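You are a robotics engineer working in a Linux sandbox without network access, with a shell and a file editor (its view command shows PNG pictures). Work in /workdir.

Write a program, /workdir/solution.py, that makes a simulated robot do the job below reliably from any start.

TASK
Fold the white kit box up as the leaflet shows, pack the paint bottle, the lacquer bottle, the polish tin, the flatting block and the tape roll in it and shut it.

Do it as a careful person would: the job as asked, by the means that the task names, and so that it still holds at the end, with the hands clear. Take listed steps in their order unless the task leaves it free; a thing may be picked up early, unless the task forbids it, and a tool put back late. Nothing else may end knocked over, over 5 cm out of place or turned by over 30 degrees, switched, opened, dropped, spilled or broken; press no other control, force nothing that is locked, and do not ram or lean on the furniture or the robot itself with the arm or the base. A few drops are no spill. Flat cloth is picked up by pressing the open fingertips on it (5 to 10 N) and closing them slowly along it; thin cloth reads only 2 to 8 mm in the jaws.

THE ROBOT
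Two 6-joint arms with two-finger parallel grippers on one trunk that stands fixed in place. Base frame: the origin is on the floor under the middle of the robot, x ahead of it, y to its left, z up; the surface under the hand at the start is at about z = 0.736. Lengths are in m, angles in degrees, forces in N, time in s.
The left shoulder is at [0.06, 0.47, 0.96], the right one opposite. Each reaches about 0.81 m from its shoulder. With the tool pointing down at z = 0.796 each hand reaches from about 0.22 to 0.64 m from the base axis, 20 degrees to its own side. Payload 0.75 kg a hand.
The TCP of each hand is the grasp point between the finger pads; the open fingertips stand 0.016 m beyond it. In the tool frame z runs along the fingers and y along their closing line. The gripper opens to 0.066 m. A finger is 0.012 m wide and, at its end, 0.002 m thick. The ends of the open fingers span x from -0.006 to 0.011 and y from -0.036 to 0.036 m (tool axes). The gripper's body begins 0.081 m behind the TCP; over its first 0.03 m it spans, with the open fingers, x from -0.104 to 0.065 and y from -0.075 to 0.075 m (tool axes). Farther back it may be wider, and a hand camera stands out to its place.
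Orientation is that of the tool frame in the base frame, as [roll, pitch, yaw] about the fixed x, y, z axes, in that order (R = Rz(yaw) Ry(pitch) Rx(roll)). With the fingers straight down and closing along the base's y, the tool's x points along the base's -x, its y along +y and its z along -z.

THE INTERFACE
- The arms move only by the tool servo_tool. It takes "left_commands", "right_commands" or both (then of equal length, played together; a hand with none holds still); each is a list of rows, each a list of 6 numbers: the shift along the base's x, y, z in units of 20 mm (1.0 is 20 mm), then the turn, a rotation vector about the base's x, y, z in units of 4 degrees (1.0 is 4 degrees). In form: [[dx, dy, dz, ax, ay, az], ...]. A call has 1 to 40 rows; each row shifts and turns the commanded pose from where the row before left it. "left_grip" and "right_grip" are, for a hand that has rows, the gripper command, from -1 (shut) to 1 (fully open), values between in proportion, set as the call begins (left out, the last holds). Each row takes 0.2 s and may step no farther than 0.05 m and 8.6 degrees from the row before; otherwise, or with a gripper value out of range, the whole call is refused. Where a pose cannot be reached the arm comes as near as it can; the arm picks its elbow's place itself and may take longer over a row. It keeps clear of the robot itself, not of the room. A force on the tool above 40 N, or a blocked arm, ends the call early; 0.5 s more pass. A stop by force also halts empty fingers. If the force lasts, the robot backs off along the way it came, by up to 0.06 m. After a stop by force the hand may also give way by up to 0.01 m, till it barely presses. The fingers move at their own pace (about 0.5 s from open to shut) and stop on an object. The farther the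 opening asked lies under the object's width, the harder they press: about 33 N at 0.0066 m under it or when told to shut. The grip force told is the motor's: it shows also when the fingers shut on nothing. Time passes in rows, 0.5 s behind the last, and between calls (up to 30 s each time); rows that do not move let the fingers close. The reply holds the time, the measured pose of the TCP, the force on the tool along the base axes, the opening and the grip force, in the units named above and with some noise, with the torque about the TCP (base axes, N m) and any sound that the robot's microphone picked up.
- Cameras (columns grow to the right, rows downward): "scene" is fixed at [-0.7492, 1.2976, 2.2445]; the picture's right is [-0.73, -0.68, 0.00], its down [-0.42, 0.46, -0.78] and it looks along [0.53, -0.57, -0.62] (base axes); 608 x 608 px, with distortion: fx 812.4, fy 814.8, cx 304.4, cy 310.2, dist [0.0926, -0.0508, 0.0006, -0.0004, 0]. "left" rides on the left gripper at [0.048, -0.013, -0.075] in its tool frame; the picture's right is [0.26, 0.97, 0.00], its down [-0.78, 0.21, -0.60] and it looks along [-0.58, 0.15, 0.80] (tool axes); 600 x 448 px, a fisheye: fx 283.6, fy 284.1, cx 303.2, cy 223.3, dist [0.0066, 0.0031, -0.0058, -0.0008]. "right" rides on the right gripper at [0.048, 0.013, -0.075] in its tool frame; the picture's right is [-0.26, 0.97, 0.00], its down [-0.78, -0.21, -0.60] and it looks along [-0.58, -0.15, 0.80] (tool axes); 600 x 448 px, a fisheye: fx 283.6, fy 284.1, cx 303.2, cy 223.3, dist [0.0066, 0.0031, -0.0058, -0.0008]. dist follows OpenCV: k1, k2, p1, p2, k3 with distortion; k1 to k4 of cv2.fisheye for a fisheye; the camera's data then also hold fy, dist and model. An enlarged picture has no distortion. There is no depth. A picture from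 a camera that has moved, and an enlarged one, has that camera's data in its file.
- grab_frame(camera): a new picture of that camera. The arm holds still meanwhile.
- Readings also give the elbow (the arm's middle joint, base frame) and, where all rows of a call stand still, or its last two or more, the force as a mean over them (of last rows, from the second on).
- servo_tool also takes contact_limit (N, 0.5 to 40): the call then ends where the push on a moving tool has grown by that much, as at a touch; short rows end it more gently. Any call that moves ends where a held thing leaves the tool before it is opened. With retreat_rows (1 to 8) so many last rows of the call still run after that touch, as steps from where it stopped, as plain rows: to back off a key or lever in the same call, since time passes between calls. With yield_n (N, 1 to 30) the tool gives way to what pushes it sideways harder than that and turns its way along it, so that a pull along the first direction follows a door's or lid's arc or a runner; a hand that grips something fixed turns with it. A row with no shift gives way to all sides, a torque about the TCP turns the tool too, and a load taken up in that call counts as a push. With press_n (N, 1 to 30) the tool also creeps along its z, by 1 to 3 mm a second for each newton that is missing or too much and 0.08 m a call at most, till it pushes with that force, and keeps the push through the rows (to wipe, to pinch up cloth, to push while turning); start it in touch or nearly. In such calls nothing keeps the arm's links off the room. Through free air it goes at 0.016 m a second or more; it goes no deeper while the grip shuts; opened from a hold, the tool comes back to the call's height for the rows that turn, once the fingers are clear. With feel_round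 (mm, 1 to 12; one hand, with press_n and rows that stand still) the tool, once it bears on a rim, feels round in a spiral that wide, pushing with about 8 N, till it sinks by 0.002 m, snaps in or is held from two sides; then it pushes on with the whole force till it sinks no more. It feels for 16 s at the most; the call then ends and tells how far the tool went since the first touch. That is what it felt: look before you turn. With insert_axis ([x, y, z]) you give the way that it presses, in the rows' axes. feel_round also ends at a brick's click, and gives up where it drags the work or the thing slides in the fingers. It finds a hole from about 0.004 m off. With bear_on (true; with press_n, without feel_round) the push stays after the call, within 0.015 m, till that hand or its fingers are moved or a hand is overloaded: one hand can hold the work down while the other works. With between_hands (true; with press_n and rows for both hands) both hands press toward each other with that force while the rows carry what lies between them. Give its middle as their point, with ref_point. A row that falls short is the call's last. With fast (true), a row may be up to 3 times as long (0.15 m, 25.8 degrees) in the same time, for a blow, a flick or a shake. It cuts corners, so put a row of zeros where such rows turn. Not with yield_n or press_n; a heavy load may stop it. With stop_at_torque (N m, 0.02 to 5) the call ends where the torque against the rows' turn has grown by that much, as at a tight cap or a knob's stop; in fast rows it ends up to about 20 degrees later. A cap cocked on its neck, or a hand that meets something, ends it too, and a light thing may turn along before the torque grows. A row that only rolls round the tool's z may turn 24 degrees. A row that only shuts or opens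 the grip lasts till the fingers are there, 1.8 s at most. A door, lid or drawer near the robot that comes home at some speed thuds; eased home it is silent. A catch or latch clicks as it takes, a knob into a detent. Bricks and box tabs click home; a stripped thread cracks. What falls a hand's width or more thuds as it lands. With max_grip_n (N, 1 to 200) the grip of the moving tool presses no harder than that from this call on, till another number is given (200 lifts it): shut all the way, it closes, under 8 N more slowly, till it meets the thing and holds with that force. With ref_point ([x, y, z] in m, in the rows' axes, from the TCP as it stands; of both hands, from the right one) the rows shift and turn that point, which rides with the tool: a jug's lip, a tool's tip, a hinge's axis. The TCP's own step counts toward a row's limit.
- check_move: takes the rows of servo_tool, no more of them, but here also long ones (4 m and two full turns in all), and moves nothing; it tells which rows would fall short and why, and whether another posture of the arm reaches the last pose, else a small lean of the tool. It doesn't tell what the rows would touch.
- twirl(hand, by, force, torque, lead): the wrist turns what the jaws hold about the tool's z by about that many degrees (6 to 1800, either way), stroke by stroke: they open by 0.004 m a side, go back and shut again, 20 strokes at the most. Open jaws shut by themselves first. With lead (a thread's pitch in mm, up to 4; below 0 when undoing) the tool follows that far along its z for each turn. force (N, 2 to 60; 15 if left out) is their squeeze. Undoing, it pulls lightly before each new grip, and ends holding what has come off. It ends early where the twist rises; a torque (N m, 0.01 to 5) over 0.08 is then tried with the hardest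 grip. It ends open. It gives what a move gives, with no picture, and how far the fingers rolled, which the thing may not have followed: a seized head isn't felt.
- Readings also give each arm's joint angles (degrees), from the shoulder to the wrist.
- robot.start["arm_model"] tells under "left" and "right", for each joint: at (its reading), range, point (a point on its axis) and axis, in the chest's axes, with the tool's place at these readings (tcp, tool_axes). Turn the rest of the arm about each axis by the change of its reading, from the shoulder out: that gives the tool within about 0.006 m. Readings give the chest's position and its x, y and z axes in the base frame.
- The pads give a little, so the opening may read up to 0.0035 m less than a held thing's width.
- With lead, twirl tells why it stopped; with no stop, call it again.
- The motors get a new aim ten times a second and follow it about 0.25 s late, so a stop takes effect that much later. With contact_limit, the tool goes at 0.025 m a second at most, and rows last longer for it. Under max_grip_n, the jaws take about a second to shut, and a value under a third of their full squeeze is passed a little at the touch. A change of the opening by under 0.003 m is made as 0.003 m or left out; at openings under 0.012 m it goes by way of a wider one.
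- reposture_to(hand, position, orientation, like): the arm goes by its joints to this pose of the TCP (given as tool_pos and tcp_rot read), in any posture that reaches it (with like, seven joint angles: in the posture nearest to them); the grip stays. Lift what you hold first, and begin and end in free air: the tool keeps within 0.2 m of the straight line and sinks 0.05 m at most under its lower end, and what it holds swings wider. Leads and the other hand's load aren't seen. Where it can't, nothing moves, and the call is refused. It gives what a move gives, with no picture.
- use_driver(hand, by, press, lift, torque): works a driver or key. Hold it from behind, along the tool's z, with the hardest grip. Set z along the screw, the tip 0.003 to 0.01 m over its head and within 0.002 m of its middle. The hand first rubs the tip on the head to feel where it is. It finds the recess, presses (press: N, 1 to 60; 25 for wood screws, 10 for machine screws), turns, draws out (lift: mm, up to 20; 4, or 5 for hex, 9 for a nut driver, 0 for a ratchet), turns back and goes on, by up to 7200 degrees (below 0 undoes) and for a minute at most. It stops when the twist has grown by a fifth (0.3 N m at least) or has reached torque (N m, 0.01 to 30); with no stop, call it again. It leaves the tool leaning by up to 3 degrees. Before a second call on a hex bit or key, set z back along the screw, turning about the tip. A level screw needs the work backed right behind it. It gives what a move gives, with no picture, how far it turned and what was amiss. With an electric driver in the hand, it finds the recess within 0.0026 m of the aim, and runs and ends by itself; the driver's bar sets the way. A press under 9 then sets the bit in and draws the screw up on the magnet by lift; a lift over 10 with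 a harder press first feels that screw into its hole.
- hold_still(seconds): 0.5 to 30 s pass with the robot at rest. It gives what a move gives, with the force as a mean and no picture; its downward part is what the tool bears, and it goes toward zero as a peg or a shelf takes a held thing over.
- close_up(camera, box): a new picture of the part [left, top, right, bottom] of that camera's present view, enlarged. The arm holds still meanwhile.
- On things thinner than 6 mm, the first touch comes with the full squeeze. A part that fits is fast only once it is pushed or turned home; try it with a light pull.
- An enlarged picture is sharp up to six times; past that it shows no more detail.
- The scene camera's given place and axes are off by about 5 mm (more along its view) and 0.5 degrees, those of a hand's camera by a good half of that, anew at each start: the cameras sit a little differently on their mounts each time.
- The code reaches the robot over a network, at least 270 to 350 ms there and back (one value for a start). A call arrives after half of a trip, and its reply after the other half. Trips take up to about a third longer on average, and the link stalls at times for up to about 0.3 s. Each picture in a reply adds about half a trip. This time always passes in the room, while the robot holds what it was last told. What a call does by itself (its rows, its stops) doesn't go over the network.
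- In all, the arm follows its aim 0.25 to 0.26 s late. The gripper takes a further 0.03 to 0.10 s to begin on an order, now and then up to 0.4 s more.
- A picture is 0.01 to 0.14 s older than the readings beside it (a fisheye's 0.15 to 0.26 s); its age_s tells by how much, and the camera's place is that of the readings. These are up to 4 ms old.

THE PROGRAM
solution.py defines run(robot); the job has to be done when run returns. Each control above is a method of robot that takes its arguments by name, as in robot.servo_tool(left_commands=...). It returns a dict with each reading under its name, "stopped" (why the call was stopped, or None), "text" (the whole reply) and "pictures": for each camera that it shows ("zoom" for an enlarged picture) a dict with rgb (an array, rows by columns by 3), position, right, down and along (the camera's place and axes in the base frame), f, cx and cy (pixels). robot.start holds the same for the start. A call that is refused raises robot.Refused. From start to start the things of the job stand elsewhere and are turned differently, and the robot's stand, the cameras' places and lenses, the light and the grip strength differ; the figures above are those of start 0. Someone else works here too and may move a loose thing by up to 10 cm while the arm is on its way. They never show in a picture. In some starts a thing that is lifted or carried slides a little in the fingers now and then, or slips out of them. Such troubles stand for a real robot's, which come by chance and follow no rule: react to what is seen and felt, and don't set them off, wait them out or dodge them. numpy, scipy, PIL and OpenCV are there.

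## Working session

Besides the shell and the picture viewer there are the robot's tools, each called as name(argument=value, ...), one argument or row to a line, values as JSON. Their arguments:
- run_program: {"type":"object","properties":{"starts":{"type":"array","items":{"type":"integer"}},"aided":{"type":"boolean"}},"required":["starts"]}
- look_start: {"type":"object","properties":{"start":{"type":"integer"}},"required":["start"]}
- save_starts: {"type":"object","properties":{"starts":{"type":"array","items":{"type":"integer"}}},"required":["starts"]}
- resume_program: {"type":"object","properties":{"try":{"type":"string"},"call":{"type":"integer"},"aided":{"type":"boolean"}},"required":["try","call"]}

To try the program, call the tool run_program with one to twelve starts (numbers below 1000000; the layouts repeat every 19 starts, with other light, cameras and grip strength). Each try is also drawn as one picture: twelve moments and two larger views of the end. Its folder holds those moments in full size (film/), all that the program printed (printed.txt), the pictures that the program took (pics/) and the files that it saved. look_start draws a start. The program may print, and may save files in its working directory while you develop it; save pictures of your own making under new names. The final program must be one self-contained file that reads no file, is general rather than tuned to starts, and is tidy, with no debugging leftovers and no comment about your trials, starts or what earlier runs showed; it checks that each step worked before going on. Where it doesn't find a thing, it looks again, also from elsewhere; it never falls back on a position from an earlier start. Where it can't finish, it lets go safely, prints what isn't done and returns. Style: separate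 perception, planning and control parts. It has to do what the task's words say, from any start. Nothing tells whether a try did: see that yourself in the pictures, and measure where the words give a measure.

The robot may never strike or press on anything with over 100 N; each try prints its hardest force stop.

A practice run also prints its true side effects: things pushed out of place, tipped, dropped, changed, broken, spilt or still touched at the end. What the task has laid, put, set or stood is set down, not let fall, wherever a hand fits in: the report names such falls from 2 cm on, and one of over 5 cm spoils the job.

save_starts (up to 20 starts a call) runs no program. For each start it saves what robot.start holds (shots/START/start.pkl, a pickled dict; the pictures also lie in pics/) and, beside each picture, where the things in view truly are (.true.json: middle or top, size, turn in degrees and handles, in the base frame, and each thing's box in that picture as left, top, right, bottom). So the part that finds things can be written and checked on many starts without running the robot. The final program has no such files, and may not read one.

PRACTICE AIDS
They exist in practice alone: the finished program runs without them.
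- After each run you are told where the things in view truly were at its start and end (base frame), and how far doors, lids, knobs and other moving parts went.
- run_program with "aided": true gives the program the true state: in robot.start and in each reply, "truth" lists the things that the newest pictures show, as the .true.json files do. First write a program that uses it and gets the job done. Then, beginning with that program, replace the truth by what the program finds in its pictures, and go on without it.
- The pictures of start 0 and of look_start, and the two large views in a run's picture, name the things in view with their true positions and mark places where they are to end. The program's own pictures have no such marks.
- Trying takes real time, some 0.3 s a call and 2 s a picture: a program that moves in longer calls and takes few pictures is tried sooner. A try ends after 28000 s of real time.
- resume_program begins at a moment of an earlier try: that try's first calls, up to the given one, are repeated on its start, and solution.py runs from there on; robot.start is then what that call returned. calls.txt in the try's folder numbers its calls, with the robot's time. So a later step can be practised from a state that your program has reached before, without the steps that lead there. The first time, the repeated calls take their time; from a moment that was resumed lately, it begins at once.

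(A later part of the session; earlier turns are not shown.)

run_program(
  starts=[4],
  aided=true,
)

```text
start 4: the program ran to its end; ended at 2 s after 4 calls; force stops 0; side effects: none; picture: runs/002_start4/film.png
truly, at the start (base frame, m): white kit box middle [0.369, -0.116, 0.741], turned 11.0 degrees; paint bottle middle [0.317, -0.388, 0.75], turned -111.0 degrees; white kit box inside top [0.368, -0.114, 0.742], turned 11.0 degrees; lacquer bottle middle [0.304, -0.492, 0.75], turned 40.0 degrees; polish tin middle [0.509, -0.397, 0.749], turned -84.0 degrees; flatting block middle [0.405, 0.342, 0.749], turned -79.0 degrees; tape roll middle [0.384, 0.449, 0.748], turned -152.0 degrees; white kit box inner wall middle [0.4, -0.282, 0.741], turned to -0.0 degrees (shut 90.0, open 0.0); white kit box wall top middle [0.395, -0.254, 0.741], turned to -0.0 degrees (shut 90.0, open 0.0); white kit box front wall middle [0.39, -0.226, 0.741], turned to -0.0 degrees (shut 90.0, open 0.0); white kit box right front ear middle [0.51, -0.203, 0.741], turned to -0.0 degrees (shut 90.0, open 0.0); white kit box back wall middle [0.348, -0.005, 0.741], turned to -0.0 degrees (shut 90.0, open 0.0); white kit box left back ear middle [0.228, -0.029, 0.741], turned to 0.0 degrees (shut 90.0, open 0.0); white kit box lid middle [0.328, 0.1, 0.741], turned to 0.0 degrees (shut 90.0, open 0.0); white kit box left lid wing middle [0.217, 0.082, 0.741], turned to 0.0 degrees (shut 90.0, open 0.0); white kit box left front ear middle [0.27, -0.249, 0.741], turned to -0.0 degrees (shut 90.0, open 0.0)
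truly, at the end (base frame, m): white kit box middle [0.369, -0.116, 0.741], turned 11.0 degrees; paint bottle middle [0.317, -0.388, 0.75], turned -111.0 degrees; white kit box inside top [0.368, -0.114, 0.742], turned 11.0 degrees; lacquer bottle middle [0.304, -0.492, 0.75], turned 40.0 degrees; polish tin middle [0.509, -0.397, 0.749], turned -84.0 degrees; flatting block middle [0.405, 0.342, 0.749], turned -79.0 degrees; tape roll middle [0.384, 0.449, 0.748], turned -152.0 degrees; white kit box inner wall middle [0.4, -0.282, 0.741], turned to -0.0 degrees (shut 90.0, open 0.0); white kit box wall top middle [0.395, -0.254, 0.741], turned to -0.0 degrees (shut 90.0, open 0.0); white kit box front wall middle [0.39, -0.226, 0.741], turned to -0.0 degrees (shut 90.0, open 0.0); white kit box right front ear middle [0.51, -0.203, 0.741], turned to -0.0 degrees (shut 90.0, open 0.0); white kit box back wall middle [0.348, -0.005, 0.741], turned to -0.0 degrees (shut 90.0, open 0.0); white kit box left back ear middle [0.228, -0.029, 0.741], turned to 0.0 degrees (shut 90.0, open 0.0); white kit box lid middle [0.328, 0.1, 0.741], turned to 0.0 degrees (shut 90.0, open 0.0); white kit box left lid wing middle [0.217, 0.082, 0.741], turned to 0.0 degrees (shut 90.0, open 0.0); white kit box left front ear middle [0.27, -0.249, 0.741], turned to -0.0 degrees (shut 90.0, open 0.0)
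truly, parts that move: white kit box inner wall turns from 90 (shut) to 0 (open) degrees: -0 at the start, -0 to -0 on the way, -0 at the end; white kit box wall top turns from 90 (shut) to 0 (open) degrees: -0 at the start, -0 to -0 on the way, -0 at the end; white kit box front wall turns from 90 (shut) to 0 (open) degrees: -0 at the start, -0 to -0 on the way, -0 at the end; white kit box right front ear turns from 90 (shut) to 0 (open) degrees: -0 at the start, -0 to -0 on the way, -0 at the end; white kit box back wall turns from 90 (shut) to 0 (open) degrees: -0 at the start, -0 to -0 on the way, -0 at the end; white kit box left back ear turns from 90 (shut) to 0 (open) degrees: 0 at the start, 0 to 0 on the way, 0 at the end; white kit box lid turns from 90 (shut) to 0 (open) degrees: 0 at the start, 0 to 0 on the way, 0 at the end; white kit box left lid wing turns from 90 (shut) to 0 (open) degrees: 0 at the start, 0 to 0 on the way, 0 at the end
136], "yaw": 11.0}, {"name": "lacquer bottle", "centre": [0.304, -0.492, 0.75], "size": [0.076, 0.024, 0.022], "yaw": 40.0, "tilt": 0, "foot_top_z": [0.739, 0.761]}, {"name": "polish tin", "centre": [0.509, -0.397, 0.749], "size": [0.051, 0.051, 0.02], "yaw": -84.0, "tilt": 0, "foot_top_z": [0.739, 0.759]}, {"name": "flatting block", "centre": [0.405, 0.342, 0.749], "size": [0.064, 0.032, 0.02], "yaw": -79.0, "tilt": 0, "foot_top_z": [0.739, 0.759]}, {"name": "tape roll", "centre": [0.384, 0.449, 0.748], "size": [0.054, 0.054, 0.018], "yaw": -152.0, "tilt": 0, "foot_top_z": [0.739, 0.757]}, {"name": "white kit box inner wall", "centre": [0.4, -0.282, 0.741], "handles": [[0.404, -0.299, 0.741]], "moves": "turns", "axis": [-0.98, -0.19, 0.0], "pivot": [0.396, -0.257, 0.741], "now": -0.0, "shut_open": [90.0, 0.0]}, {"name":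 "white kit box wall top", "centre": [0.395, -0.254, 0.741], "moves": "turns", "axis": [-0.98, -0.19, 0.0], "pivot": [0.395, -0.251, 0.741], "now": -0.0, "shut_open": [90.0, 0.0]}, {"name": "white kit box front wall", "centre": [0.39, -0.226, 0.741], "moves": "turns", "axis": [-0.98, -0.19, 0.0], "pivot": [0.385, -0.201, 0.741], "now": -0.0, "shut_open": [90.0, 0.0]}, {"name": "white kit box right front ear", "centre": [0.51, -0.203, 0.741], "handles": [[0.51, -0.226, 0.741]], "moves": "turns", "axis": [-0.98, -0.19, 0.0], "pivot": [0.505, -0.174, 0.741], "now": -0.0, "shut_open": [90.0, 0.0]}, {"name": "white kit box back wall", "centre": [0.348, -0.005, 0.741], "moves": "turns", "axis": [0.98, 0.19, 0.0], "pivot": [0.353, -0.03, 0.741], "now": -0.0, "shut_open": [90.0, 0.0]}, {"name": "white kit box left back ear", "centre": [0.228, -0.029, 0.741], "handles": [[0.234, -0.005, 0.741]], "moves": "turns", "axis": [0.98, 0.19, 0.0], "pivot": [0.233, -0.057, 0.741], "now": 0.0, "shut_open": [90.0, 0.0]}, {"name": "white kit box lid", "centre": [0.328, 0.1, 0.741], "moves": "turns", "axis": [0.98, 0.19, 0.0], "pivot": [0.343, 0.02, 0.741], "now": 0.0, "shut_open": [90.0, 0.0]}, {"name": "white kit box left lid wing", "centre": [0.217, 0.082, 0.741], "handles": [[0.2, 0.091, 0.741]], "moves": "turns", "axis": [-0.19, 0.98, 0.0], "pivot": [0.237, 0.083, 0.741], "now": 0.0, "shut_open": [90.0, 0.0]}, {"name": "white kit box left front ear", "centre": [0.27, -0.249, 0.741], "handles": [[0.284, -0.269, 0.741]], "moves": "turns", "axis": [-0.98, -0.19, 0.0], "pivot": [0.264, -0.22, 0.741], "now": -0.0, "shut_open": [90.0, 0.0]}]
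['Refused', 'start']
```

```bash
cd /workdir; ls -R runs/002_start4; head -c 1500 runs/002_start4/printed.txt; cat runs/002_start4/calls.txt
```

```text
runs/002_start4:
calls.txt
film
film.png
pics
printed.txt
solution.py

runs/002_start4/film:
00_0s.png
01_0s.png
02_0s.png
03_0s.png
04_0s.png
05_0s.png
06_2s.png
07_2s.png
08_2s.png
09_2s.png
10_2s.png
11_2s.png

runs/002_start4/pics:
000_left.json
000_left.png
000_right.json
000_right.png
000_scene.json
000_scene.png
001_zoom.json
001_zoom.png
002_zoom.json
002_zoom.png
003_zoom.json
003_zoom.png
004_zoom.json
004_zoom.png
dict_keys(['stopped', 'text', '2.05 times; it has an f, cx and cy of its own', 'truth', 'pictures'])
2.05 times; it has an f, cx and cy of its own
{'position': array([0.0572, 0.8305, 1.4037]), 'right': array([-0.9038, -0.4279,  0.    ]), 'down': array([-0.2614,  0.5523, -0.7916]), 'along': array([ 0.3387, -0.7155, -0.611 ]), 'f': 1535.8, 'cx': 596.5, 'cy': 627.6, 'age_s': 0.043}
[{"name": "white kit box", "centre": [0.369, -0.116, 0.741], "size": [0.193, 0.173, 0.003], "yaw": 11.0, "tilt": 0, "foot_top_z": [0.739, 0.742]}, {"name": "paint bottle", "centre": [0.317, -0.388, 0.75], "size": [0.076, 0.024, 0.022], "yaw": -111.0, "tilt": 0, "foot_top_z": [0.739, 0.761]}, {"name": "white kit box inside", "top": [0.368, -0.114, 0.742], "size": [0.166, 0.136], "yaw": 11.0}, {"name": "lacquer bottle", "centre": [0.304, -0.492, 0.75], "size": [0.076, 0.024, 0.022], "yaw": 40.0, "tilt": 0, "foot_top_z": [0.739, 0.761]}, {"name": "polish tin", "centre": [0.509, -0.397, 0.749], "size": [0.051, 0.051, 0.02], "yaw": -84.0, "tilt": 0, "foot_top_z": [0.739, 0.759]}, {"name": "flatting block", "centre": [0.405, 0.342, 0.749], "size": [0.064, 0.032, 0.02], "yaw": -79.0, "tilt": 0, "foot_top_z": [0.739, 0.759]}, {"name":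 "tape roll", "centre": [0.384, 0.449, 0.748], "size": [0.054, 0.054, 0.018], "yaw": -152.0, "tilt": 0, "foot_top_z": [0.739, 0.757]}, {"name": "white kit box inner wall", "centre": [0.4, -0.282, 0.741], "handles": [[0.404, -0.299, 0.741]], "moves": "turns", "axis": [-0.98, -0.191 0.2 s close_up
2 0.8 s close_up
3 1.4 s close_up
4 2.0 s close_up
```

View /workdir/runs/002_start4/pics/001_zoom.png

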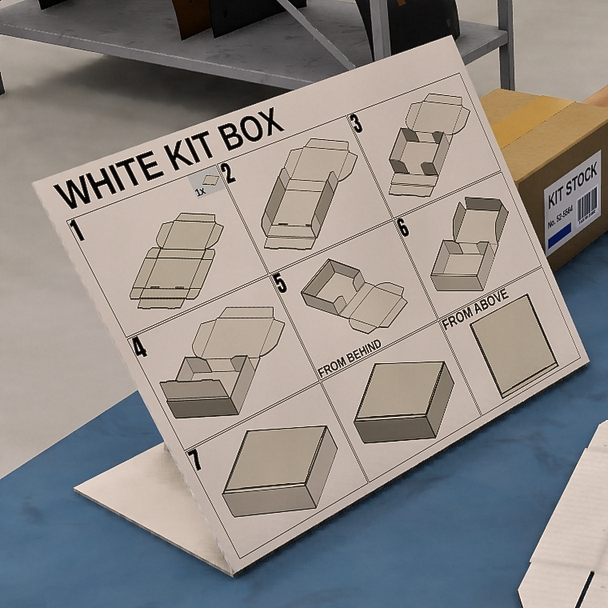

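View /workdir/runs/002_start4/pics/002_zoom.png

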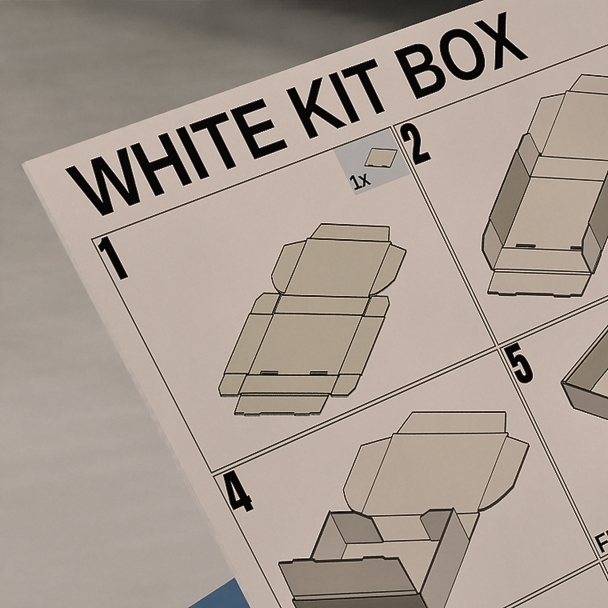

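View /workdir/runs/002_start4/pics/003_zoom.png

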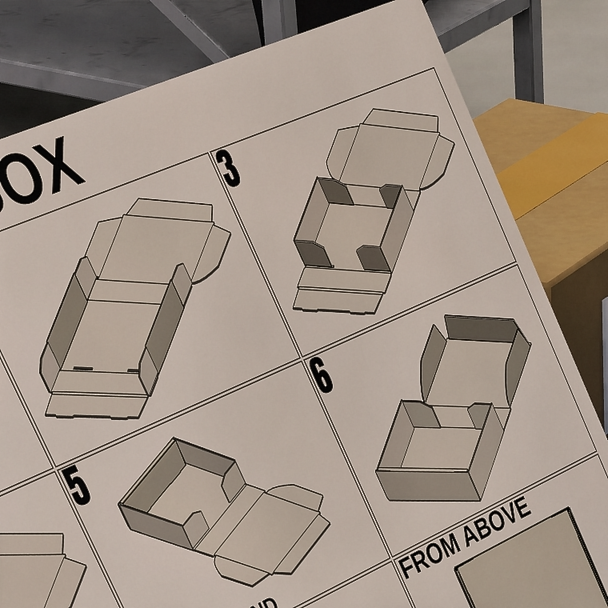

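View /workdir/runs/002_start4/pics/004_zoom.png

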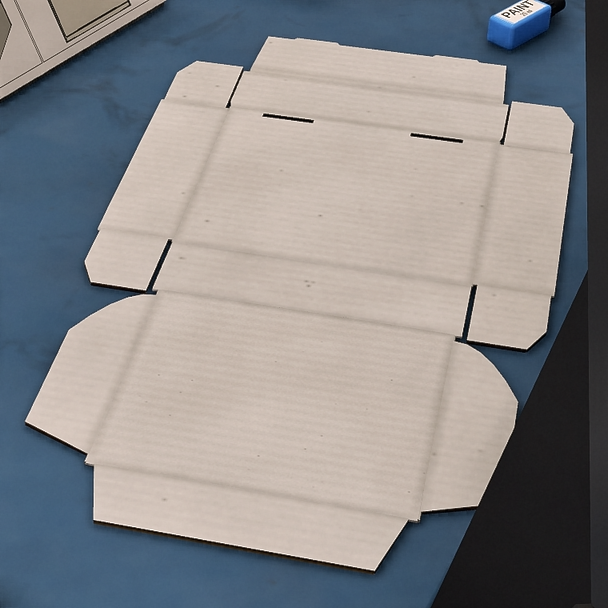

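View /workdir/runs/002_start4/film.png

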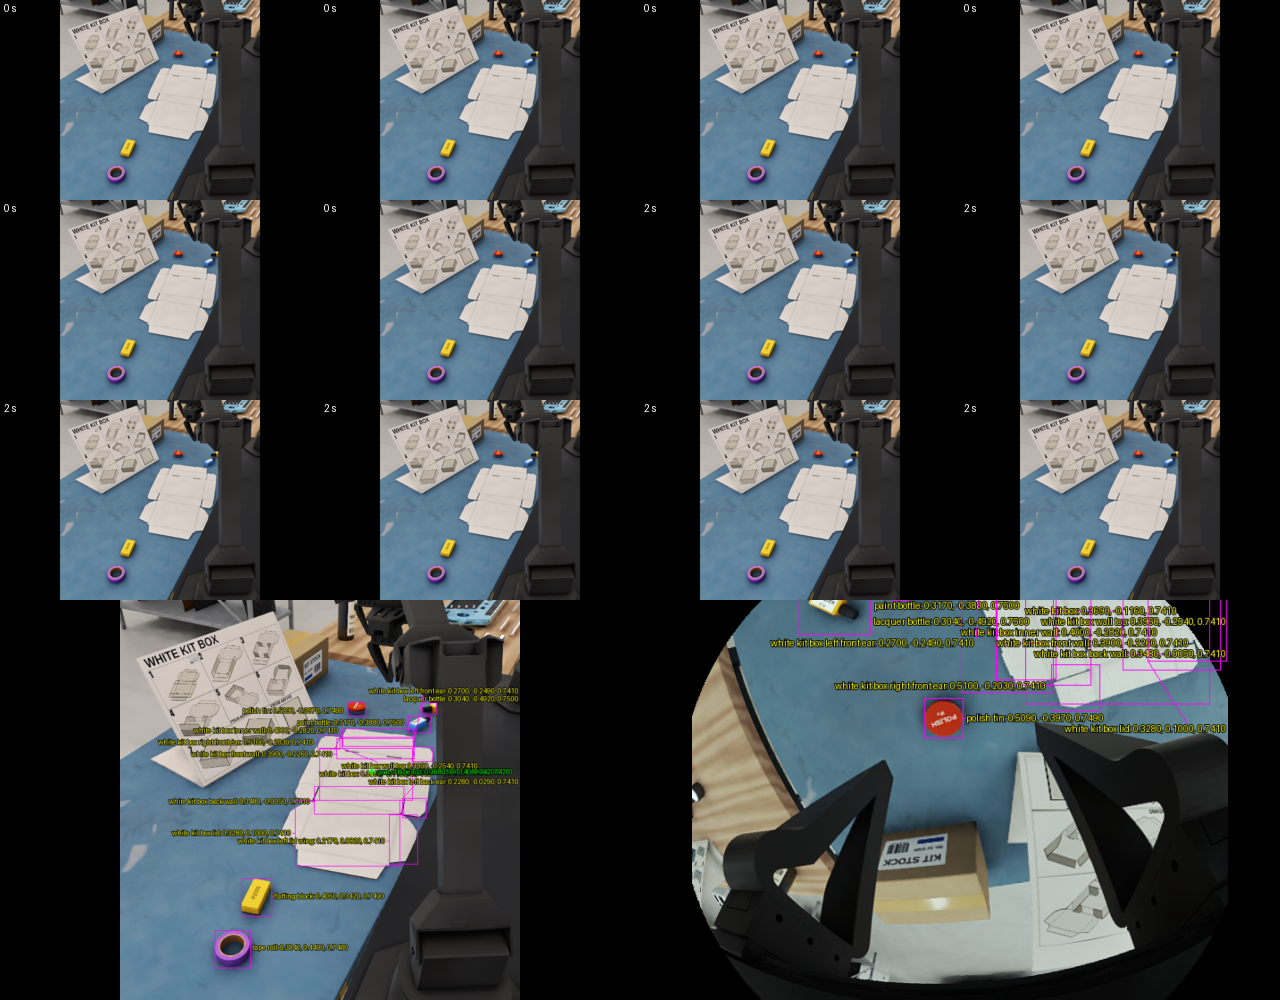

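```bash
cd /workdir; mkdir -p dev; cat > dev/geom.py <<'EOF'
import json,glob
import numpy as np
acc={}
for s in range(19):
    d={}
    for c in ['scene','left','right']:
        for t in json.load(open(f'shots/{s}/pics/000_{c}.true.json'))['things']:
            d.setdefault(t['name'],t)
    b=d['white kit box']; a=np.radians(b['yaw']); 
    # refine yaw
    pts=[np.array(d[n]['centre'][:2]) for n in ['white kit box '+k for k in ['inner wall','wall top','front wall','back wall','lid','lid flap']] if n in d]+[np.array(b['centre'][:2])]
    P=np.array(pts); u,sv,vt=np.linalg.svd(P-P.mean(0)); v=vt[0]
    if v@np.array([-np.sin(a),np.cos(a)])<0: v=-v
    a=np.arctan2(-v[0],v[1])
    R=np.array([[np.cos(a),-np.sin(a),0],[np.sin(a),np.cos(a),0],[0,0,1]])
    for n,t in d.items():
        if n.startswith('white kit box '):
            for k in ['centre','pivot','top']:
                if k in t: acc.setdefault((n[14:],k),[]).append(R.T@(np.array(t[k])-b['centre']))
            if 'handles' in t: acc.setdefault((n[14:],'handle'),[]).append(R.T@(np.array(t['handles'][0])-b['centre']))
            if 'axis' in t: acc.setdefault((n[14:],'axis'),[]).append(R.T@np.array(t['axis'])/1000)
for k in sorted(acc): print(k,len(acc[k]),np.round(np.mean(acc[k],0)*1000,1),np.round(np.std(acc[k],0)*1000,1))
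EOF
python3 dev/geom.py
cat > dev/rect.py <<'EOF'
import json,numpy as np,cv2
c=json.load(open('runs/002_start4/pics/004_zoom.json')); im=cv2.imread('runs/002_start4/pics/004_zoom.png')
a=np.radians(10.8); R=np.array([[np.cos(a),-np.sin(a),0],[np.sin(a),np.cos(a),0],[0,0,1]]); o=np.array([.369,-.116,.7425])
S=2.5
V,U=np.meshgrid(np.arange(-230,380,1/S),np.arange(-180,180,1/S))
P=np.stack([U,V,0*U],-1)/1000@R.T+o-c['position']
x=P@c['right']/(P@c['along'])*c['f']+c['cx']; y=P@c['down']/(P@c['along'])*c['f']+c['cy']
out=cv2.remap(im,x.astype('f4'),y.astype('f4'),cv2.INTER_CUBIC)
cv2.imwrite('/tmp/rect.png',out)
EOF
python3 dev/rect.py; python3 -c "import mujoco; print(mujoco.__version__)"
```

```text
('back wall', 'axis') 17 [1. 0. 0.] [0. 0. 0.]
('back wall', 'centre') 17 [  0.  112.2   0. ] [0.4 0.3 0. ]
('back wall', 'pivot') 17 [ 0.1 86.5  0. ] [0.4 0.4 0. ]
('front wall', 'axis') 14 [-1. -0.  0.] [0. 0. 0.]
('front wall', 'centre') 14 [   0.  -112.4    0. ] [0.4 0.4 0. ]
('front wall', 'pivot') 14 [ -0.  -86.7   0. ] [0.5 0.4 0. ]
('inner wall', 'axis') 15 [-1. -0.  0.] [0. 0. 0.]
('inner wall', 'centre') 15 [ 1.000e-01 -1.696e+02  0.000e+00] [0.4 0.4 0. ]
('inner wall', 'handle') 15 [  -0.  -186.8    0. ] [0.4 0.4 0. ]
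('inner wall', 'pivot') 15 [  -0.  -144.5    0. ] [0.4 0.4 0. ]
('inside', 'top') 19 [0.1 1.5 1.4] [0.5 0.5 0.5]
('left back ear', 'axis') 15 [1. 0. 0.] [0. 0. 0.]
('left back ear', 'centre') 15 [-122.   111.7    0. ] [0.4 0.4 0. ]
('left back ear', 'handle') 15 [-111.6  133.6    0. ] [0.5 0.4 0. ]
('left back ear', 'pivot') 15 [-122.7   83.1    0. ] [0.5 0.4 0. ]
('left front ear', 'axis') 14 [-1. -0.  0.] [0. 0. 0.]
('left front ear', 'centre') 14 [-122.  -112.4    0. ] [0.3 0.4 0. ]
('left front ear', 'handle') 14 [-111.8 -135.2    0. ] [0.3 0.4 0. ]
('left front ear', 'pivot') 14 [-122.8  -83.     0. ] [0.4 0.4 0. ]
('left lid wing', 'axis') 16 [-0.  1.  0.] [0. 0. 0.]
('left lid wing', 'centre') 16 [-111.7  222.5    0. ] [0.5 0.3 0. ]
('left lid wing', 'handle') 16 [-126.9  234.4    0. ] [0.4 0.4 0. ]
('left lid wing', 'pivot') 16 [-91.9 219.3   0. ] [0.4 0.4 0. ]
('left side', 'axis') 13 [-0.  1.  0.] [0. 0. 0.]
('left side', 'centre') 13 [-122.1   -0.     0. ] [0.3 0.4 0. ]
('left side', 'pivot') 13 [-96.4  -0.    0. ] [0.4 0.4 0. ]
('lid', 'axis') 15 [1. 0. 0.] [0. 0. 0.]
('lid', 'centre') 15 [  0.  219.2   0. ] [0.4 0.3 0. ]
('lid', 'pivot') 15 [ -0.  137.4   0. ] [0.3 0.4 0. ]
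('lid flap', 'axis') 8 [1. 0. 0.] [0. 0. 0.]
('lid flap', 'centre') 8 [1.000e-01 3.216e+02 0.000e+00] [0.2 0.3 0. ]
('lid flap', 'handle') 8 [2.000e-01 3.355e+02 0.000e+00] [0.4 0.3 0. ]
('lid flap', 'pivot') 8 [ -0.  300.4   0. ] [0.4 0.2 0. ]
('right back ear', 'axis') 7 [1. 0. 0.] [0. 0. 0.]
('right back ear', 'centre') 7 [122.  111.4   0. ] [0.7 0.4 0. ]
('right back ear', 'handle') 7 [117.9 133.3   0. ] [0.6 0.3 0. ]
('right back ear', 'pivot') 7 [122.6  82.9   0. ] [0.7 0.3 0. ]
('right front ear', 'axis') 9 [-1. -0.  0.] [0. 0. 0.]
('right front ear', 'centre') 9 [ 121.9 -112.6    0. ] [0.4 0.6 0. ]
('right front ear', 'handle') 9 [ 117.7 -135.2    0. ] [0.3 0.5 0. ]
('right front ear', 'pivot') 9 [122.7 -83.2   0. ] [0.4 0.6 0. ]
('right lid wing', 'axis') 6 [ 0. -1.  0.] [0. 0. 0.]
('right lid wing', 'centre') 6 [112.1 222.1   0. ] [0.7 0.1 0. ]
('right lid wing', 'handle') 6 [127.4 234.1   0. ] [0.8 0.4 0. ]
('right lid wing', 'pivot') 6 [ 92.2 219.1   0. ] [0.7 0.3 0. ]
('right side', 'axis') 6 [-0. -1.  0.] [0. 0. 0.]
('right side', 'centre') 6 [ 1.224e+02 -1.000e-01  0.000e+00] [0.5 0.3 0. ]
('right side', 'pivot') 6 [96.6 -0.2  0. ] [0.6 0.5 0. ]
('wall top', 'axis') 16 [-1. -0.  0.] [0. 0. 0.]
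('wall top', 'centre') 16 [ 1.000e-01 -1.412e+02  0.000e+00] [0.4 0.4 0. ]
('wall top', 'pivot') 16 [-1.000e-01 -1.377e+02  0.000e+00] [0.4 0.4 0. ]
3.10.0
```

View /tmp/rect.png

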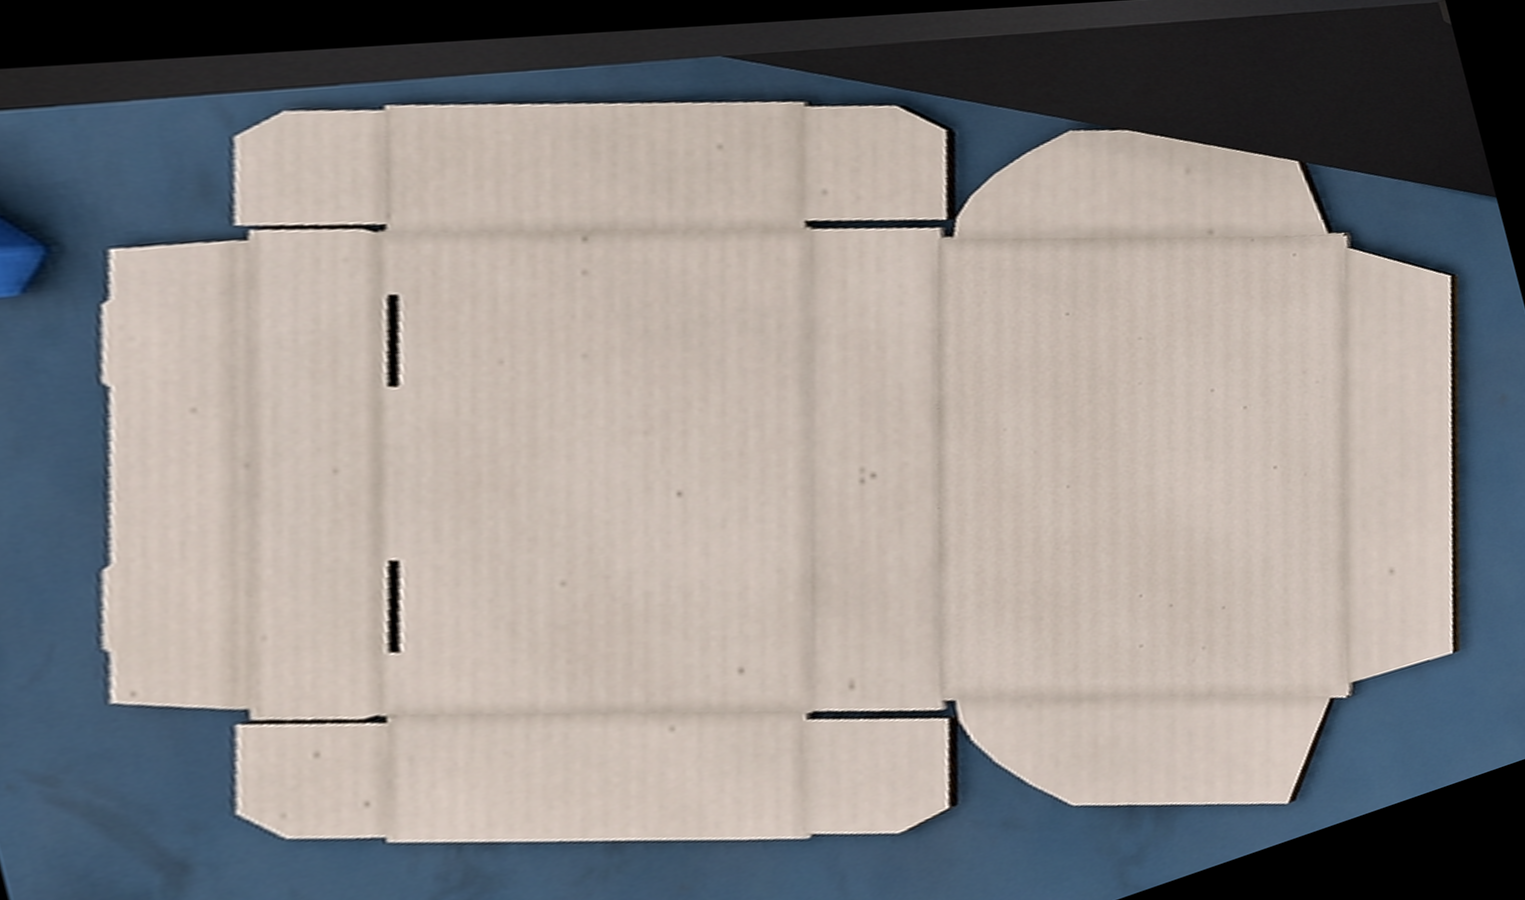

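```bash
cd /workdir
cat > solution.py <<'EOF'
import numpy as np, json, time, os
from scipy.spatial.transform import Rotation as Ro
def run(robot):
    print(os.getcwd(), os.listdir('.'))
    st={'r':robot.start}
    def pose(h):
        r=st['r']; return np.array(r[h+'_tool_pos']),Ro.from_euler('xyz',r[h+'_tcp_rot'],degrees=True)
    def mv(h,d,rv=(0,0,0),n=5,**k):
        t=time.time()
        row=list(np.array(d)/0.02/n)+list(np.array(rv)/4/n)
        r=robot.servo_tool(**{h+'_commands':[row]*n},**k); st['r']=r
        print('%.2f'%(time.time()-t),d,rv,r['time'],r[h+'_tool_pos'],r[h+'_tcp_rot'],r[h+'_ft_force'],r['stopped'],list(r['pictures']))
        return r
    def zoom(p,half=0.12):
        c=robot.start['pictures']['scene']; q=p-c['position']; z=q@c['along']
        x=q@c['right']/z*c['f']+c['cx']; y=q@c['down']/z*c['f']+c['cy']; s=half/z*c['f']
        x=np.clip(x,s,607-s); y=np.clip(y,s,607-s)
        robot.close_up(camera='scene',box=[int(x-s),int(y-s),int(x+s),int(y+s)])
    r=mv('left',(0.1,0.1,-0.1)); print(r['text']); print(r.keys())
    r=mv('left',(0,0,0)); print(r['text'])
    r=mv('left',(0,0,0))
    for i in range(4): mv('left',(0.001,0,0),n=1)
    for i in range(4): mv('left',(-0.002,0,0),n=1)
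    for i in range(4): mv('left',(0,0,0.002),n=1)
    for i in range(4): mv('left',(0,0,-0.002),n=1)
    for i in range(4): mv('left',(0,0.002,0),n=1)
    c=robot.start['pictures']['scene']
    zoom(pose('left')[0]+[0,0,.06])
    mv('left',(0,0,0),(0,0,-60),n=10)
    zoom(pose('left')[0]+[0,0,.06])
    mv('left',(0,0,0),left_grip=-1)
    zoom(pose('left')[0]+[0,0,.06])
    zoom(pose('left')[0]+[0,0,.02],0.05)
    robot.grab_frame(camera='left')
    r=robot.check_move(left_commands=[[0,0,-5,0,0,0],[30,0,0,0,0,0]]); print(r)
EOF
```

```text
(no output)
```

run_program(
  starts=[4],
  aided=true,
)

```text
start 4: the program ran to its end; ended at 37 s after 31 calls; force stops 0; side effects: none; picture: runs/003_start4/film.png
truly, at the start (base frame, m): white kit box middle [0.369, -0.116, 0.741], turned 11.0 degrees; paint bottle middle [0.317, -0.388, 0.75], turned -111.0 degrees; white kit box inside top [0.368, -0.114, 0.742], turned 11.0 degrees; lacquer bottle middle [0.304, -0.492, 0.75], turned 40.0 degrees; polish tin middle [0.509, -0.397, 0.749], turned -84.0 degrees; flatting block middle [0.405, 0.342, 0.749], turned -79.0 degrees; tape roll middle [0.384, 0.449, 0.748], turned -152.0 degrees; white kit box inner wall middle [0.4, -0.282, 0.741], turned to -0.0 degrees (shut 90.0, open 0.0); white kit box wall top middle [0.395, -0.254, 0.741], turned to -0.0 degrees (shut 90.0, open 0.0); white kit box front wall middle [0.39, -0.226, 0.741], turned to -0.0 degrees (shut 90.0, open 0.0); white kit box right front ear middle [0.51, -0.203, 0.741], turned to -0.0 degrees (shut 90.0, open 0.0); white kit box back wall middle [0.348, -0.005, 0.741], turned to -0.0 degrees (shut 90.0, open 0.0); white kit box left back ear middle [0.228,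 -0.029, 0.741], turned to 0.0 degrees (shut 90.0, open 0.0); white kit box lid middle [0.328, 0.1, 0.741], turned to 0.0 degrees (shut 90.0, open 0.0); white kit box left lid wing middle [0.217, 0.082, 0.741], turned to 0.0 degrees (shut 90.0, open 0.0); white kit box left front ear middle [0.27, -0.249, 0.741], turned to -0.0 degrees (shut 90.0, open 0.0)
truly, at the end (base frame, m): white kit box middle [0.369, -0.116, 0.741], turned 11.0 degrees; paint bottle middle [0.317, -0.388, 0.75], turned -111.0 degrees; white kit box inside top [0.368, -0.114, 0.742], turned 11.0 degrees; lacquer bottle middle [0.304, -0.492, 0.75], turned 40.0 degrees; polish tin middle [0.509, -0.397, 0.749], turned -84.0 degrees; flatting block middle [0.405, 0.342, 0.749], turned -79.0 degrees; tape roll middle [0.384, 0.449, 0.748], turned -152.0 degrees; white kit box right lid wing middle [0.437, 0.124, 0.741], turned to 0.0 degrees (shut 90.0, open 0.0); white kit box lid middle [0.328, 0.1, 0.741], turned to 0.0 degrees (shut 90.0, open 0.0); white kit box lid flap middle [0.309, 0.201, 0.741], turned to 0.0 degrees (shut 90.0, open 0.0); white kit box back wall middle [0.348, -0.005, 0.741], turned to -0.0 degrees (shut 90.0, open 0.0); white kit box right back ear middle [0.468, 0.017, 0.741], turned to 0.0 degrees (shut 90.0, open 0.0); white kit box left lid wing middle [0.217, 0.082, 0.741], turned to 0.0 degrees (shut 90.0, open 0.0); white kit box inner wall middle [0.4, -0.282, 0.741], turned to -0.0 degrees (shut 90.0, open 0.0); white kit box wall top middle [0.395, -0.254, 0.741], turned to -0.0 degrees (shut 90.0, open 0.0); white kit box front wall middle [0.39, -0.226, 0.741], turned to -0.0 degrees (shut 90.0, open 0.0)
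truly, parts that move: white kit box inner wall turns from 90 (shut) to 0 (open) degrees: -0 at the start, -0 to -0 on the way, -0 at the end; white kit box wall top turns from 90 (shut) to 0 (open) degrees: -0 at the start, -0 to -0 on the way, -0 at the end; white kit box front wall turns from 90 (shut) to 0 (open) degrees: -0 at the start, -0 to -0 on the way, -0 at the end; white kit box right front ear turns from 90 (shut) to 0 (open) degrees: -0 at the start, -0 to -0 on the way, -0 at the end; white kit box back wall turns from 90 (shut) to 0 (open) degrees: -0 at the start, -0 to -0 on the way, -0 at the end; white kit box left back ear turns from 90 (shut) to 0 (open) degrees: 0 at the start, 0 to 0 on the way, 0 at the end; white kit box lid turns from 90 (shut) to 0 (open) degrees: 0 at the start, 0 to 0 on the way, 0 at the end; white kit box left lid wing turns from 90 (shut) to 0 (open) degrees: 0 at the start, 0 to 0 on the way, 0 at the end
], 'size': [0.166, 0.136], 'yaw': 11.0}, {'name': 'lacquer bottle', 'centre': [0.304, -0.492, 0.75], 'size': [0.076, 0.024, 0.022], 'yaw': 40.0, 'tilt': 0, 'foot_top_z': [0.739, 0.761]}, {'name': 'polish tin', 'centre': [0.509, -0.397, 0.749], 'size': [0.051, 0.051, 0.02], 'yaw': -84.0, 'tilt': 0, 'foot_top_z': [0.739, 0.759]}, {'name': 'flatting block', 'centre': [0.405, 0.342, 0.749], 'size': [0.064, 0.032, 0.02], 'yaw': -79.0, 'tilt': 0, 'foot_top_z': [0.739, 0.759]}, {'name': 'tape roll', 'centre': [0.384, 0.449, 0.748], 'size': [0.054, 0.054, 0.018], 'yaw': -152.0, 'tilt': 0, 'foot_top_z': [0.739, 0.757]}, {'name': 'white kit box right lid wing', 'centre': [0.437, 0.124, 0.741], 'handles': [[0.45, 0.138, 0.741]], 'moves': 'turns', 'axis': [0.19, -0.98, 0.0], 'pivot': [0.418, 0.117, 0.741], 'now': 0.0, 'shut_open':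 [90.0, 0.0]}, {'name': 'white kit box lid', 'centre': [0.328, 0.1, 0.741], 'moves': 'turns', 'axis': [0.98, 0.19, 0.0], 'pivot': [0.343, 0.02, 0.741], 'now': 0.0, 'shut_open': [90.0, 0.0]}, {'name': 'white kit box lid flap', 'centre': [0.309, 0.201, 0.741], 'handles': [[0.306, 0.214, 0.741]], 'moves': 'turns', 'axis': [0.98, 0.19, 0.0], 'pivot': [0.312, 0.18, 0.741], 'now': 0.0, 'shut_open': [90.0, 0.0]}, {'name': 'white kit box back wall', 'centre': [0.348, -0.005, 0.741], 'moves': 'turns', 'axis': [0.98, 0.19, 0.0], 'pivot': [0.353, -0.03, 0.741], 'now': -0.0, 'shut_open': [90.0, 0.0]}, {'name': 'white kit box right back ear', 'centre': [0.468, 0.017, 0.741], 'handles': [[0.459, 0.038, 0.741]], 'moves': 'turns', 'axis': [0.98, 0.19, 0.0], 'pivot': [0.474, -0.011, 0.741], 'now': 0.0, 'shut_open': [90.0, 0.0]}, {'name': 'white kit box left lid wing', 'centre': [0.217, 0.082, 0.741], 'handles': [[0.2, 0.091, 0.741]], 'moves': 'turns', 'axis': [-0.19, 0.98, 0.0], 'pivot': [0.237, 0.083, 0.741], 'now': 0.0, 'shut_open': [90.0, 0.0]}, {'name': 'white kit box inner wall', 'centre': [0.4, -0.282, 0.741], 'handles': [[0.404, -0.299, 0.741]], 'moves': 'turns', 'axis': [-0.98, -0.19, 0.0], 'pivot': [0.396, -0.257, 0.741], 'now': -0.0, 'shut_open': [90.0, 0.0]}, {'name': 'white kit box wall top', 'centre': [0.395, -0.254, 0.741], 'moves': 'turns', 'axis': [-0.98, -0.19, 0.0], 'pivot': [0.395, -0.251, 0.741], 'now': -0.0, 'shut_open': [90.0, 0.0]}, {'name': 'white kit box front wall', 'centre': [0.39, -0.226, 0.741], 'moves': 'turns', 'axis': [-0.98, -0.19, 0.0], 'pivot': [0.385, -0.201, 0.741], 'now': -0.0, 'shut_open': [90.0, 0.0]}], 'pictures': {}}
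```

```bash
cd /workdir; cut -c1-400 runs/003_start4/printed.txt; ls runs/003_start4/pics; cat > dev/mont.py <<'EOF'
import sys
from PIL import Image, ImageDraw
# mont.py out cols size files...
out,cols,size=sys.argv[1],int(sys.argv[2]),int(sys.argv[3]); fs=sys.argv[4:]
ims=[Image.open(f).convert('RGB') for f in fs]
ims=[im.resize((size,int(im.height*size/im.width)),Image.LANCZOS) for im in ims]
h=max(i.height for i in ims); rows=-(-len(ims)//cols)
W=Image.new('RGB',(cols*size,rows*h))
for i,(im,f) in enumerate(zip(ims,fs)):
    W.paste(im,((i%cols)*size,(i//cols)*h)); ImageDraw.Draw(W).text(((i%cols)*size+3,(i//cols)*h+3),f.split('/')[-1][:-4],fill=(255,255,0))
W.save(out)
EOF
python3 dev/mont.py /tmp/m.png 3 600 runs/003_start4/pics/0[0-9][1-9]*.png runs/003_start4/pics/0[1-9]0*.png 2>/dev/null || python3 dev/mont.py /tmp/m.png 3 600 $(ls runs/003_start4/pics/*.png | tail -5)
```

```text
/workdir/runs/003_start4 ['.link', 'solution.py', 'printed.txt', 'pics']
0.91 (0.1, 0.1, -0.1) (0, 0, 0) 1.7 [0.388, 0.1287, 0.9612] [178.6, -1.4, 180.0] [12.1, -13.4, 1.6] None []
time: 1.7
left_tool_pos: [0.388, 0.1287, 0.9612]
left_tcp_rot: [178.6, -1.4, 180.0]
left_ft_force: [12.1, -13.4, 1.6]
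left_moment: [0.26, 0.14, -0.05]
left_width: 0.066
left_grip_force: 0.2
left_joint angles: [46.1, 25.6, 0.0, 72.8, 0.1, 83.6, 46.1]
left_elbow: [0.1869, 0.3379, 1.2049]
right_tool_pos: [0.4635, -0.3538, 1.0064]
right_tcp_rot: [-179.8, -0.7, -179.9]
right_ft_force: [-5.6, -1.7, -3.1]
right_moment: [0.02, -0.29, -0.03]
right_width: 0.066
right_grip_force: 0.0
right_joint angles: [16.1, 12.8, 0.0, 83.6, 0.0, 84.4, 15.9]
right_elbow: [0.179, -0.436, 1.2391]
left joints allow a turn about the tool's z of: [220.0, -130.0]
chest position: [-0.0, -0.0001, 0.96]
chest axes: [[1.0, 0.0, 0.0], [0.0, 1.0, 0.0], [0.0, 0.0, 1.0]]
dict_keys(['stopped', 'text', 'time', 'left_tool_pos', 'left_tcp_rot', 'left_ft_force', 'left_moment', 'left_width', 'left_grip_force', 'left_joint angles', 'left_elbow', 'right_tool_pos', 'right_tcp_rot', 'right_ft_force', 'right_moment', 'right_width', 'right_grip_force', 'right_joint angles', 'right_elbow', "left joints allow a turn about the tool's z of", 'chest position', 'chest axes', 'truth
0.88 (0, 0, 0) (0, 0, 0) 3.7 [0.3888, 0.1294, 0.9606] [178.7, -1.4, 180.0] [11.2, -12.5, 2.4] None []
time: 3.7
left_tool_pos: [0.3888, 0.1294, 0.9606]
left_tcp_rot: [178.7, -1.4, 180.0]
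left_ft_force: [11.2, -12.5, 2.4]
left_mean force: [12.44, -13.51, 2.62]
left_moment: [0.27, 0.19, 0.01]
left_width: 0.066
left_grip_force: 0.0
left_joint angles: [46.0, 25.6, 0.0, 72.9, 0.1, 83.4, 45.9]
left_elbow: [0.188, 0.338, 1.205]
right_tool_pos: [0.4635, -0.3538, 1.0064]
right_tcp_rot: [-179.8, -0.7, -179.9]
right_ft_force: [-4.9, -1.1, -3.8]
right_mean force: [-5.76, -1.23, -2.97]
right_moment: [0.03, -0.27, -0.04]
right_width: 0.066
right_grip_force: 0.0
right_joint angles: [16.1, 12.8, 0.0, 83.6, 0.0, 84.4, 15.9]
right_elbow: [0.179, -0.436, 1.2391]
left joints allow a turn about the tool's z of: [220.0, -130.0]
chest position: [-0.0, -0.0001, 0.96]
chest axes: [[1.0, 0.0, 0.0], [0.0, 1.0, 0.0], [0.0, 0.0, 1.0]]
0.88 (0, 0, 0) (0, 0, 0) 5.5 [0.3888, 0.1294, 0.9606] [178.7, -1.4, 180.0] [12.1, -13.6, 2.6] None []
1.00 (0.001, 0, 0) (0, 0, 0) 6.8 [0.389, 0.1296, 0.9606] [178.7, -1.4, 180.0] [7.6, -8.4, -0.5] None []
0.54 (0.001, 0, 0) (0, 0, 0) 7.8 [0.3897, 0.1304, 0.9605] [178.7, -1.4, 180.0] [4.2, -5.5, -2.7] None []
0.54 (0.001, 0, 0) (0, 0, 0) 8.9 [0.3897, 0.1304, 0.9605] [178.7, -1.4, 180.0] [1.2, -2.1, -3.9] None []
0.57 (0.001, 0, 0) (0, 0, 0) 10.1 [0.3907, 0.1302, 0.9614] [178.8, -1.3, 180.0] [-4.5, 3.7, -6.8] None []
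0.49 (-0.002, 0, 0) (0, 0, 0) 11.2 [0.3907, 0.1302, 0.9615] [178.8, -1.3, 180.0] [12.5, -12.6, 3.0] None []
0.90 (-0.002, 0, 0) (0, 0, 0) 12.3 [0.3887, 0.1308, 0.9604] [178.6, -1.5, 179.9] [13.8, -13.7, 2.1] None []
0.58 (-0.002, 0, 0) (0, 0, 0) 13.5 [0.3874, 0.1303, 0.9603] [178.6, -1.5, 179.9] [13.5, -12.6, 2.6] None []
0.62 (-0.002, 0, 0) (0, 0, 0) 14.7 [0.3845, 0.1308, 0.9603] [178.5, -1.5, 179.9] [12.7, -13.1, 2.3] None []
0.52 (0, 0, 0.002) (0, 0, 0) 15.8 [0.3841, 0.1307, 0.9614] [178.6, -1.5, 179.9] [8.2, -9.4, -0.4] None []
0.56 (0, 0, 0.002) (0, 0, 0) 16.9 [0.3834, 0.1315, 0.9612] [178.4, -1.6, 179.9] [0.3, -0.2, -6.4] None []
0.85 (0, 0, 0.002) (0, 0, 0) 18.1 [0.3827, 0.1323, 0.9626] [178.3, -1.8, 179.9] [-0.4, 1.3, -7.5] None []
0.52 (0, 0, 0.002) (0, 0, 0) 19.2 [0.3828, 0.1319, 0.9642] [178.3, -1.8, 179.9] [-0.9, 0.1, -7.1] None []
0.55 (0, 0, -0.002) (0, 0, 0) 20.4 [0.3828, 0.1319, 0.9644] [178.3, -1.8, 179.9] [2.3, -1.5, -4.3] None []
0.53 (0, 0, -0.002) (0, 0, 0) 21.5 [0.3831, 0.1316, 0.9644] [178.4, -1.7, 179.9] [7.0, -7.1, -1.3] None []
0.54 (0, 0, -0.002) (0, 0, 0) 22.6 [0.3836, 0.131, 0.9646] [178.5, -1.6, 179.9] [2.9, -3.8, -0.6] None []
0.78 (0, 0, -0.002) (0, 0, 0) 23.6 [0.3846, 0.1304, 0.9642] [178.8, -1.3, 179.9] [8.4, -8.0, 1.8] None []
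0.58 (0, 0.002, 0) (0, 0, 0) 24.8 [0.3834, 0.1312, 0.9614] [178.6, -1.5, 179.9] [12.5, -12.8, 1.3] None []
0.50 (0, 0.002, 0) (0, 0, 0) 25.9 [0.3833, 0.132, 0.9607] [178.6, -1.5, 180.0] [12.4, -13.6, 1.8] None []
0.56 (0, 0.002, 0) (0, 0, 0) 26.9 [0.3839, 0.1349, 0.9604] [178.6, -1.5, 180.0] [12.8, -13.6, 1.5] None []
0.54 (0, 0.002, 0) (0, 0, 0) 28.1 [0.3837, 0.1365, 0.961] [178.6, -1.5, 180.0] [12.4, -13.6, 1.8] None []
1.34 (0, 0, 0) (0, 0, -60) 31.6 [0.3826, 0.1382, 0.9612] [-178.9, -2.3, 120.3] [6.1, -7.2, -2.9] None []
1.17 (0, 0, 0) (0, 0, 0) 34.5 [0.3824, 0.138, 0.9612] [-178.8, -2.2, 120.1] [5.7, -7.1, -2.6] None []
{'stopped': None, 'text': 'left hand would fall short: row 2 (row 2: the arm is stretched; short by 0.43 m and 0.0 degrees; no clear posture reaches the last pose from here)', 'left hand would fall short': 'row 2 (row 2: the arm is stretched; short by 0.43 m and 0.0 degrees; no clear posture reaches the last pose from here)', 'truth': [{'name': 'white kit box', 'centre': [0.369, -0.116, 0.741], 's
000_left.json
000_left.png
000_right.json
000_right.png
000_scene.json
000_scene.png
029_zoom.json
029_zoom.png
031_zoom.json
031_zoom.png
034_zoom.json
034_zoom.png
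035_zoom.json
035_zoom.png
036_left.json
036_left.png
```

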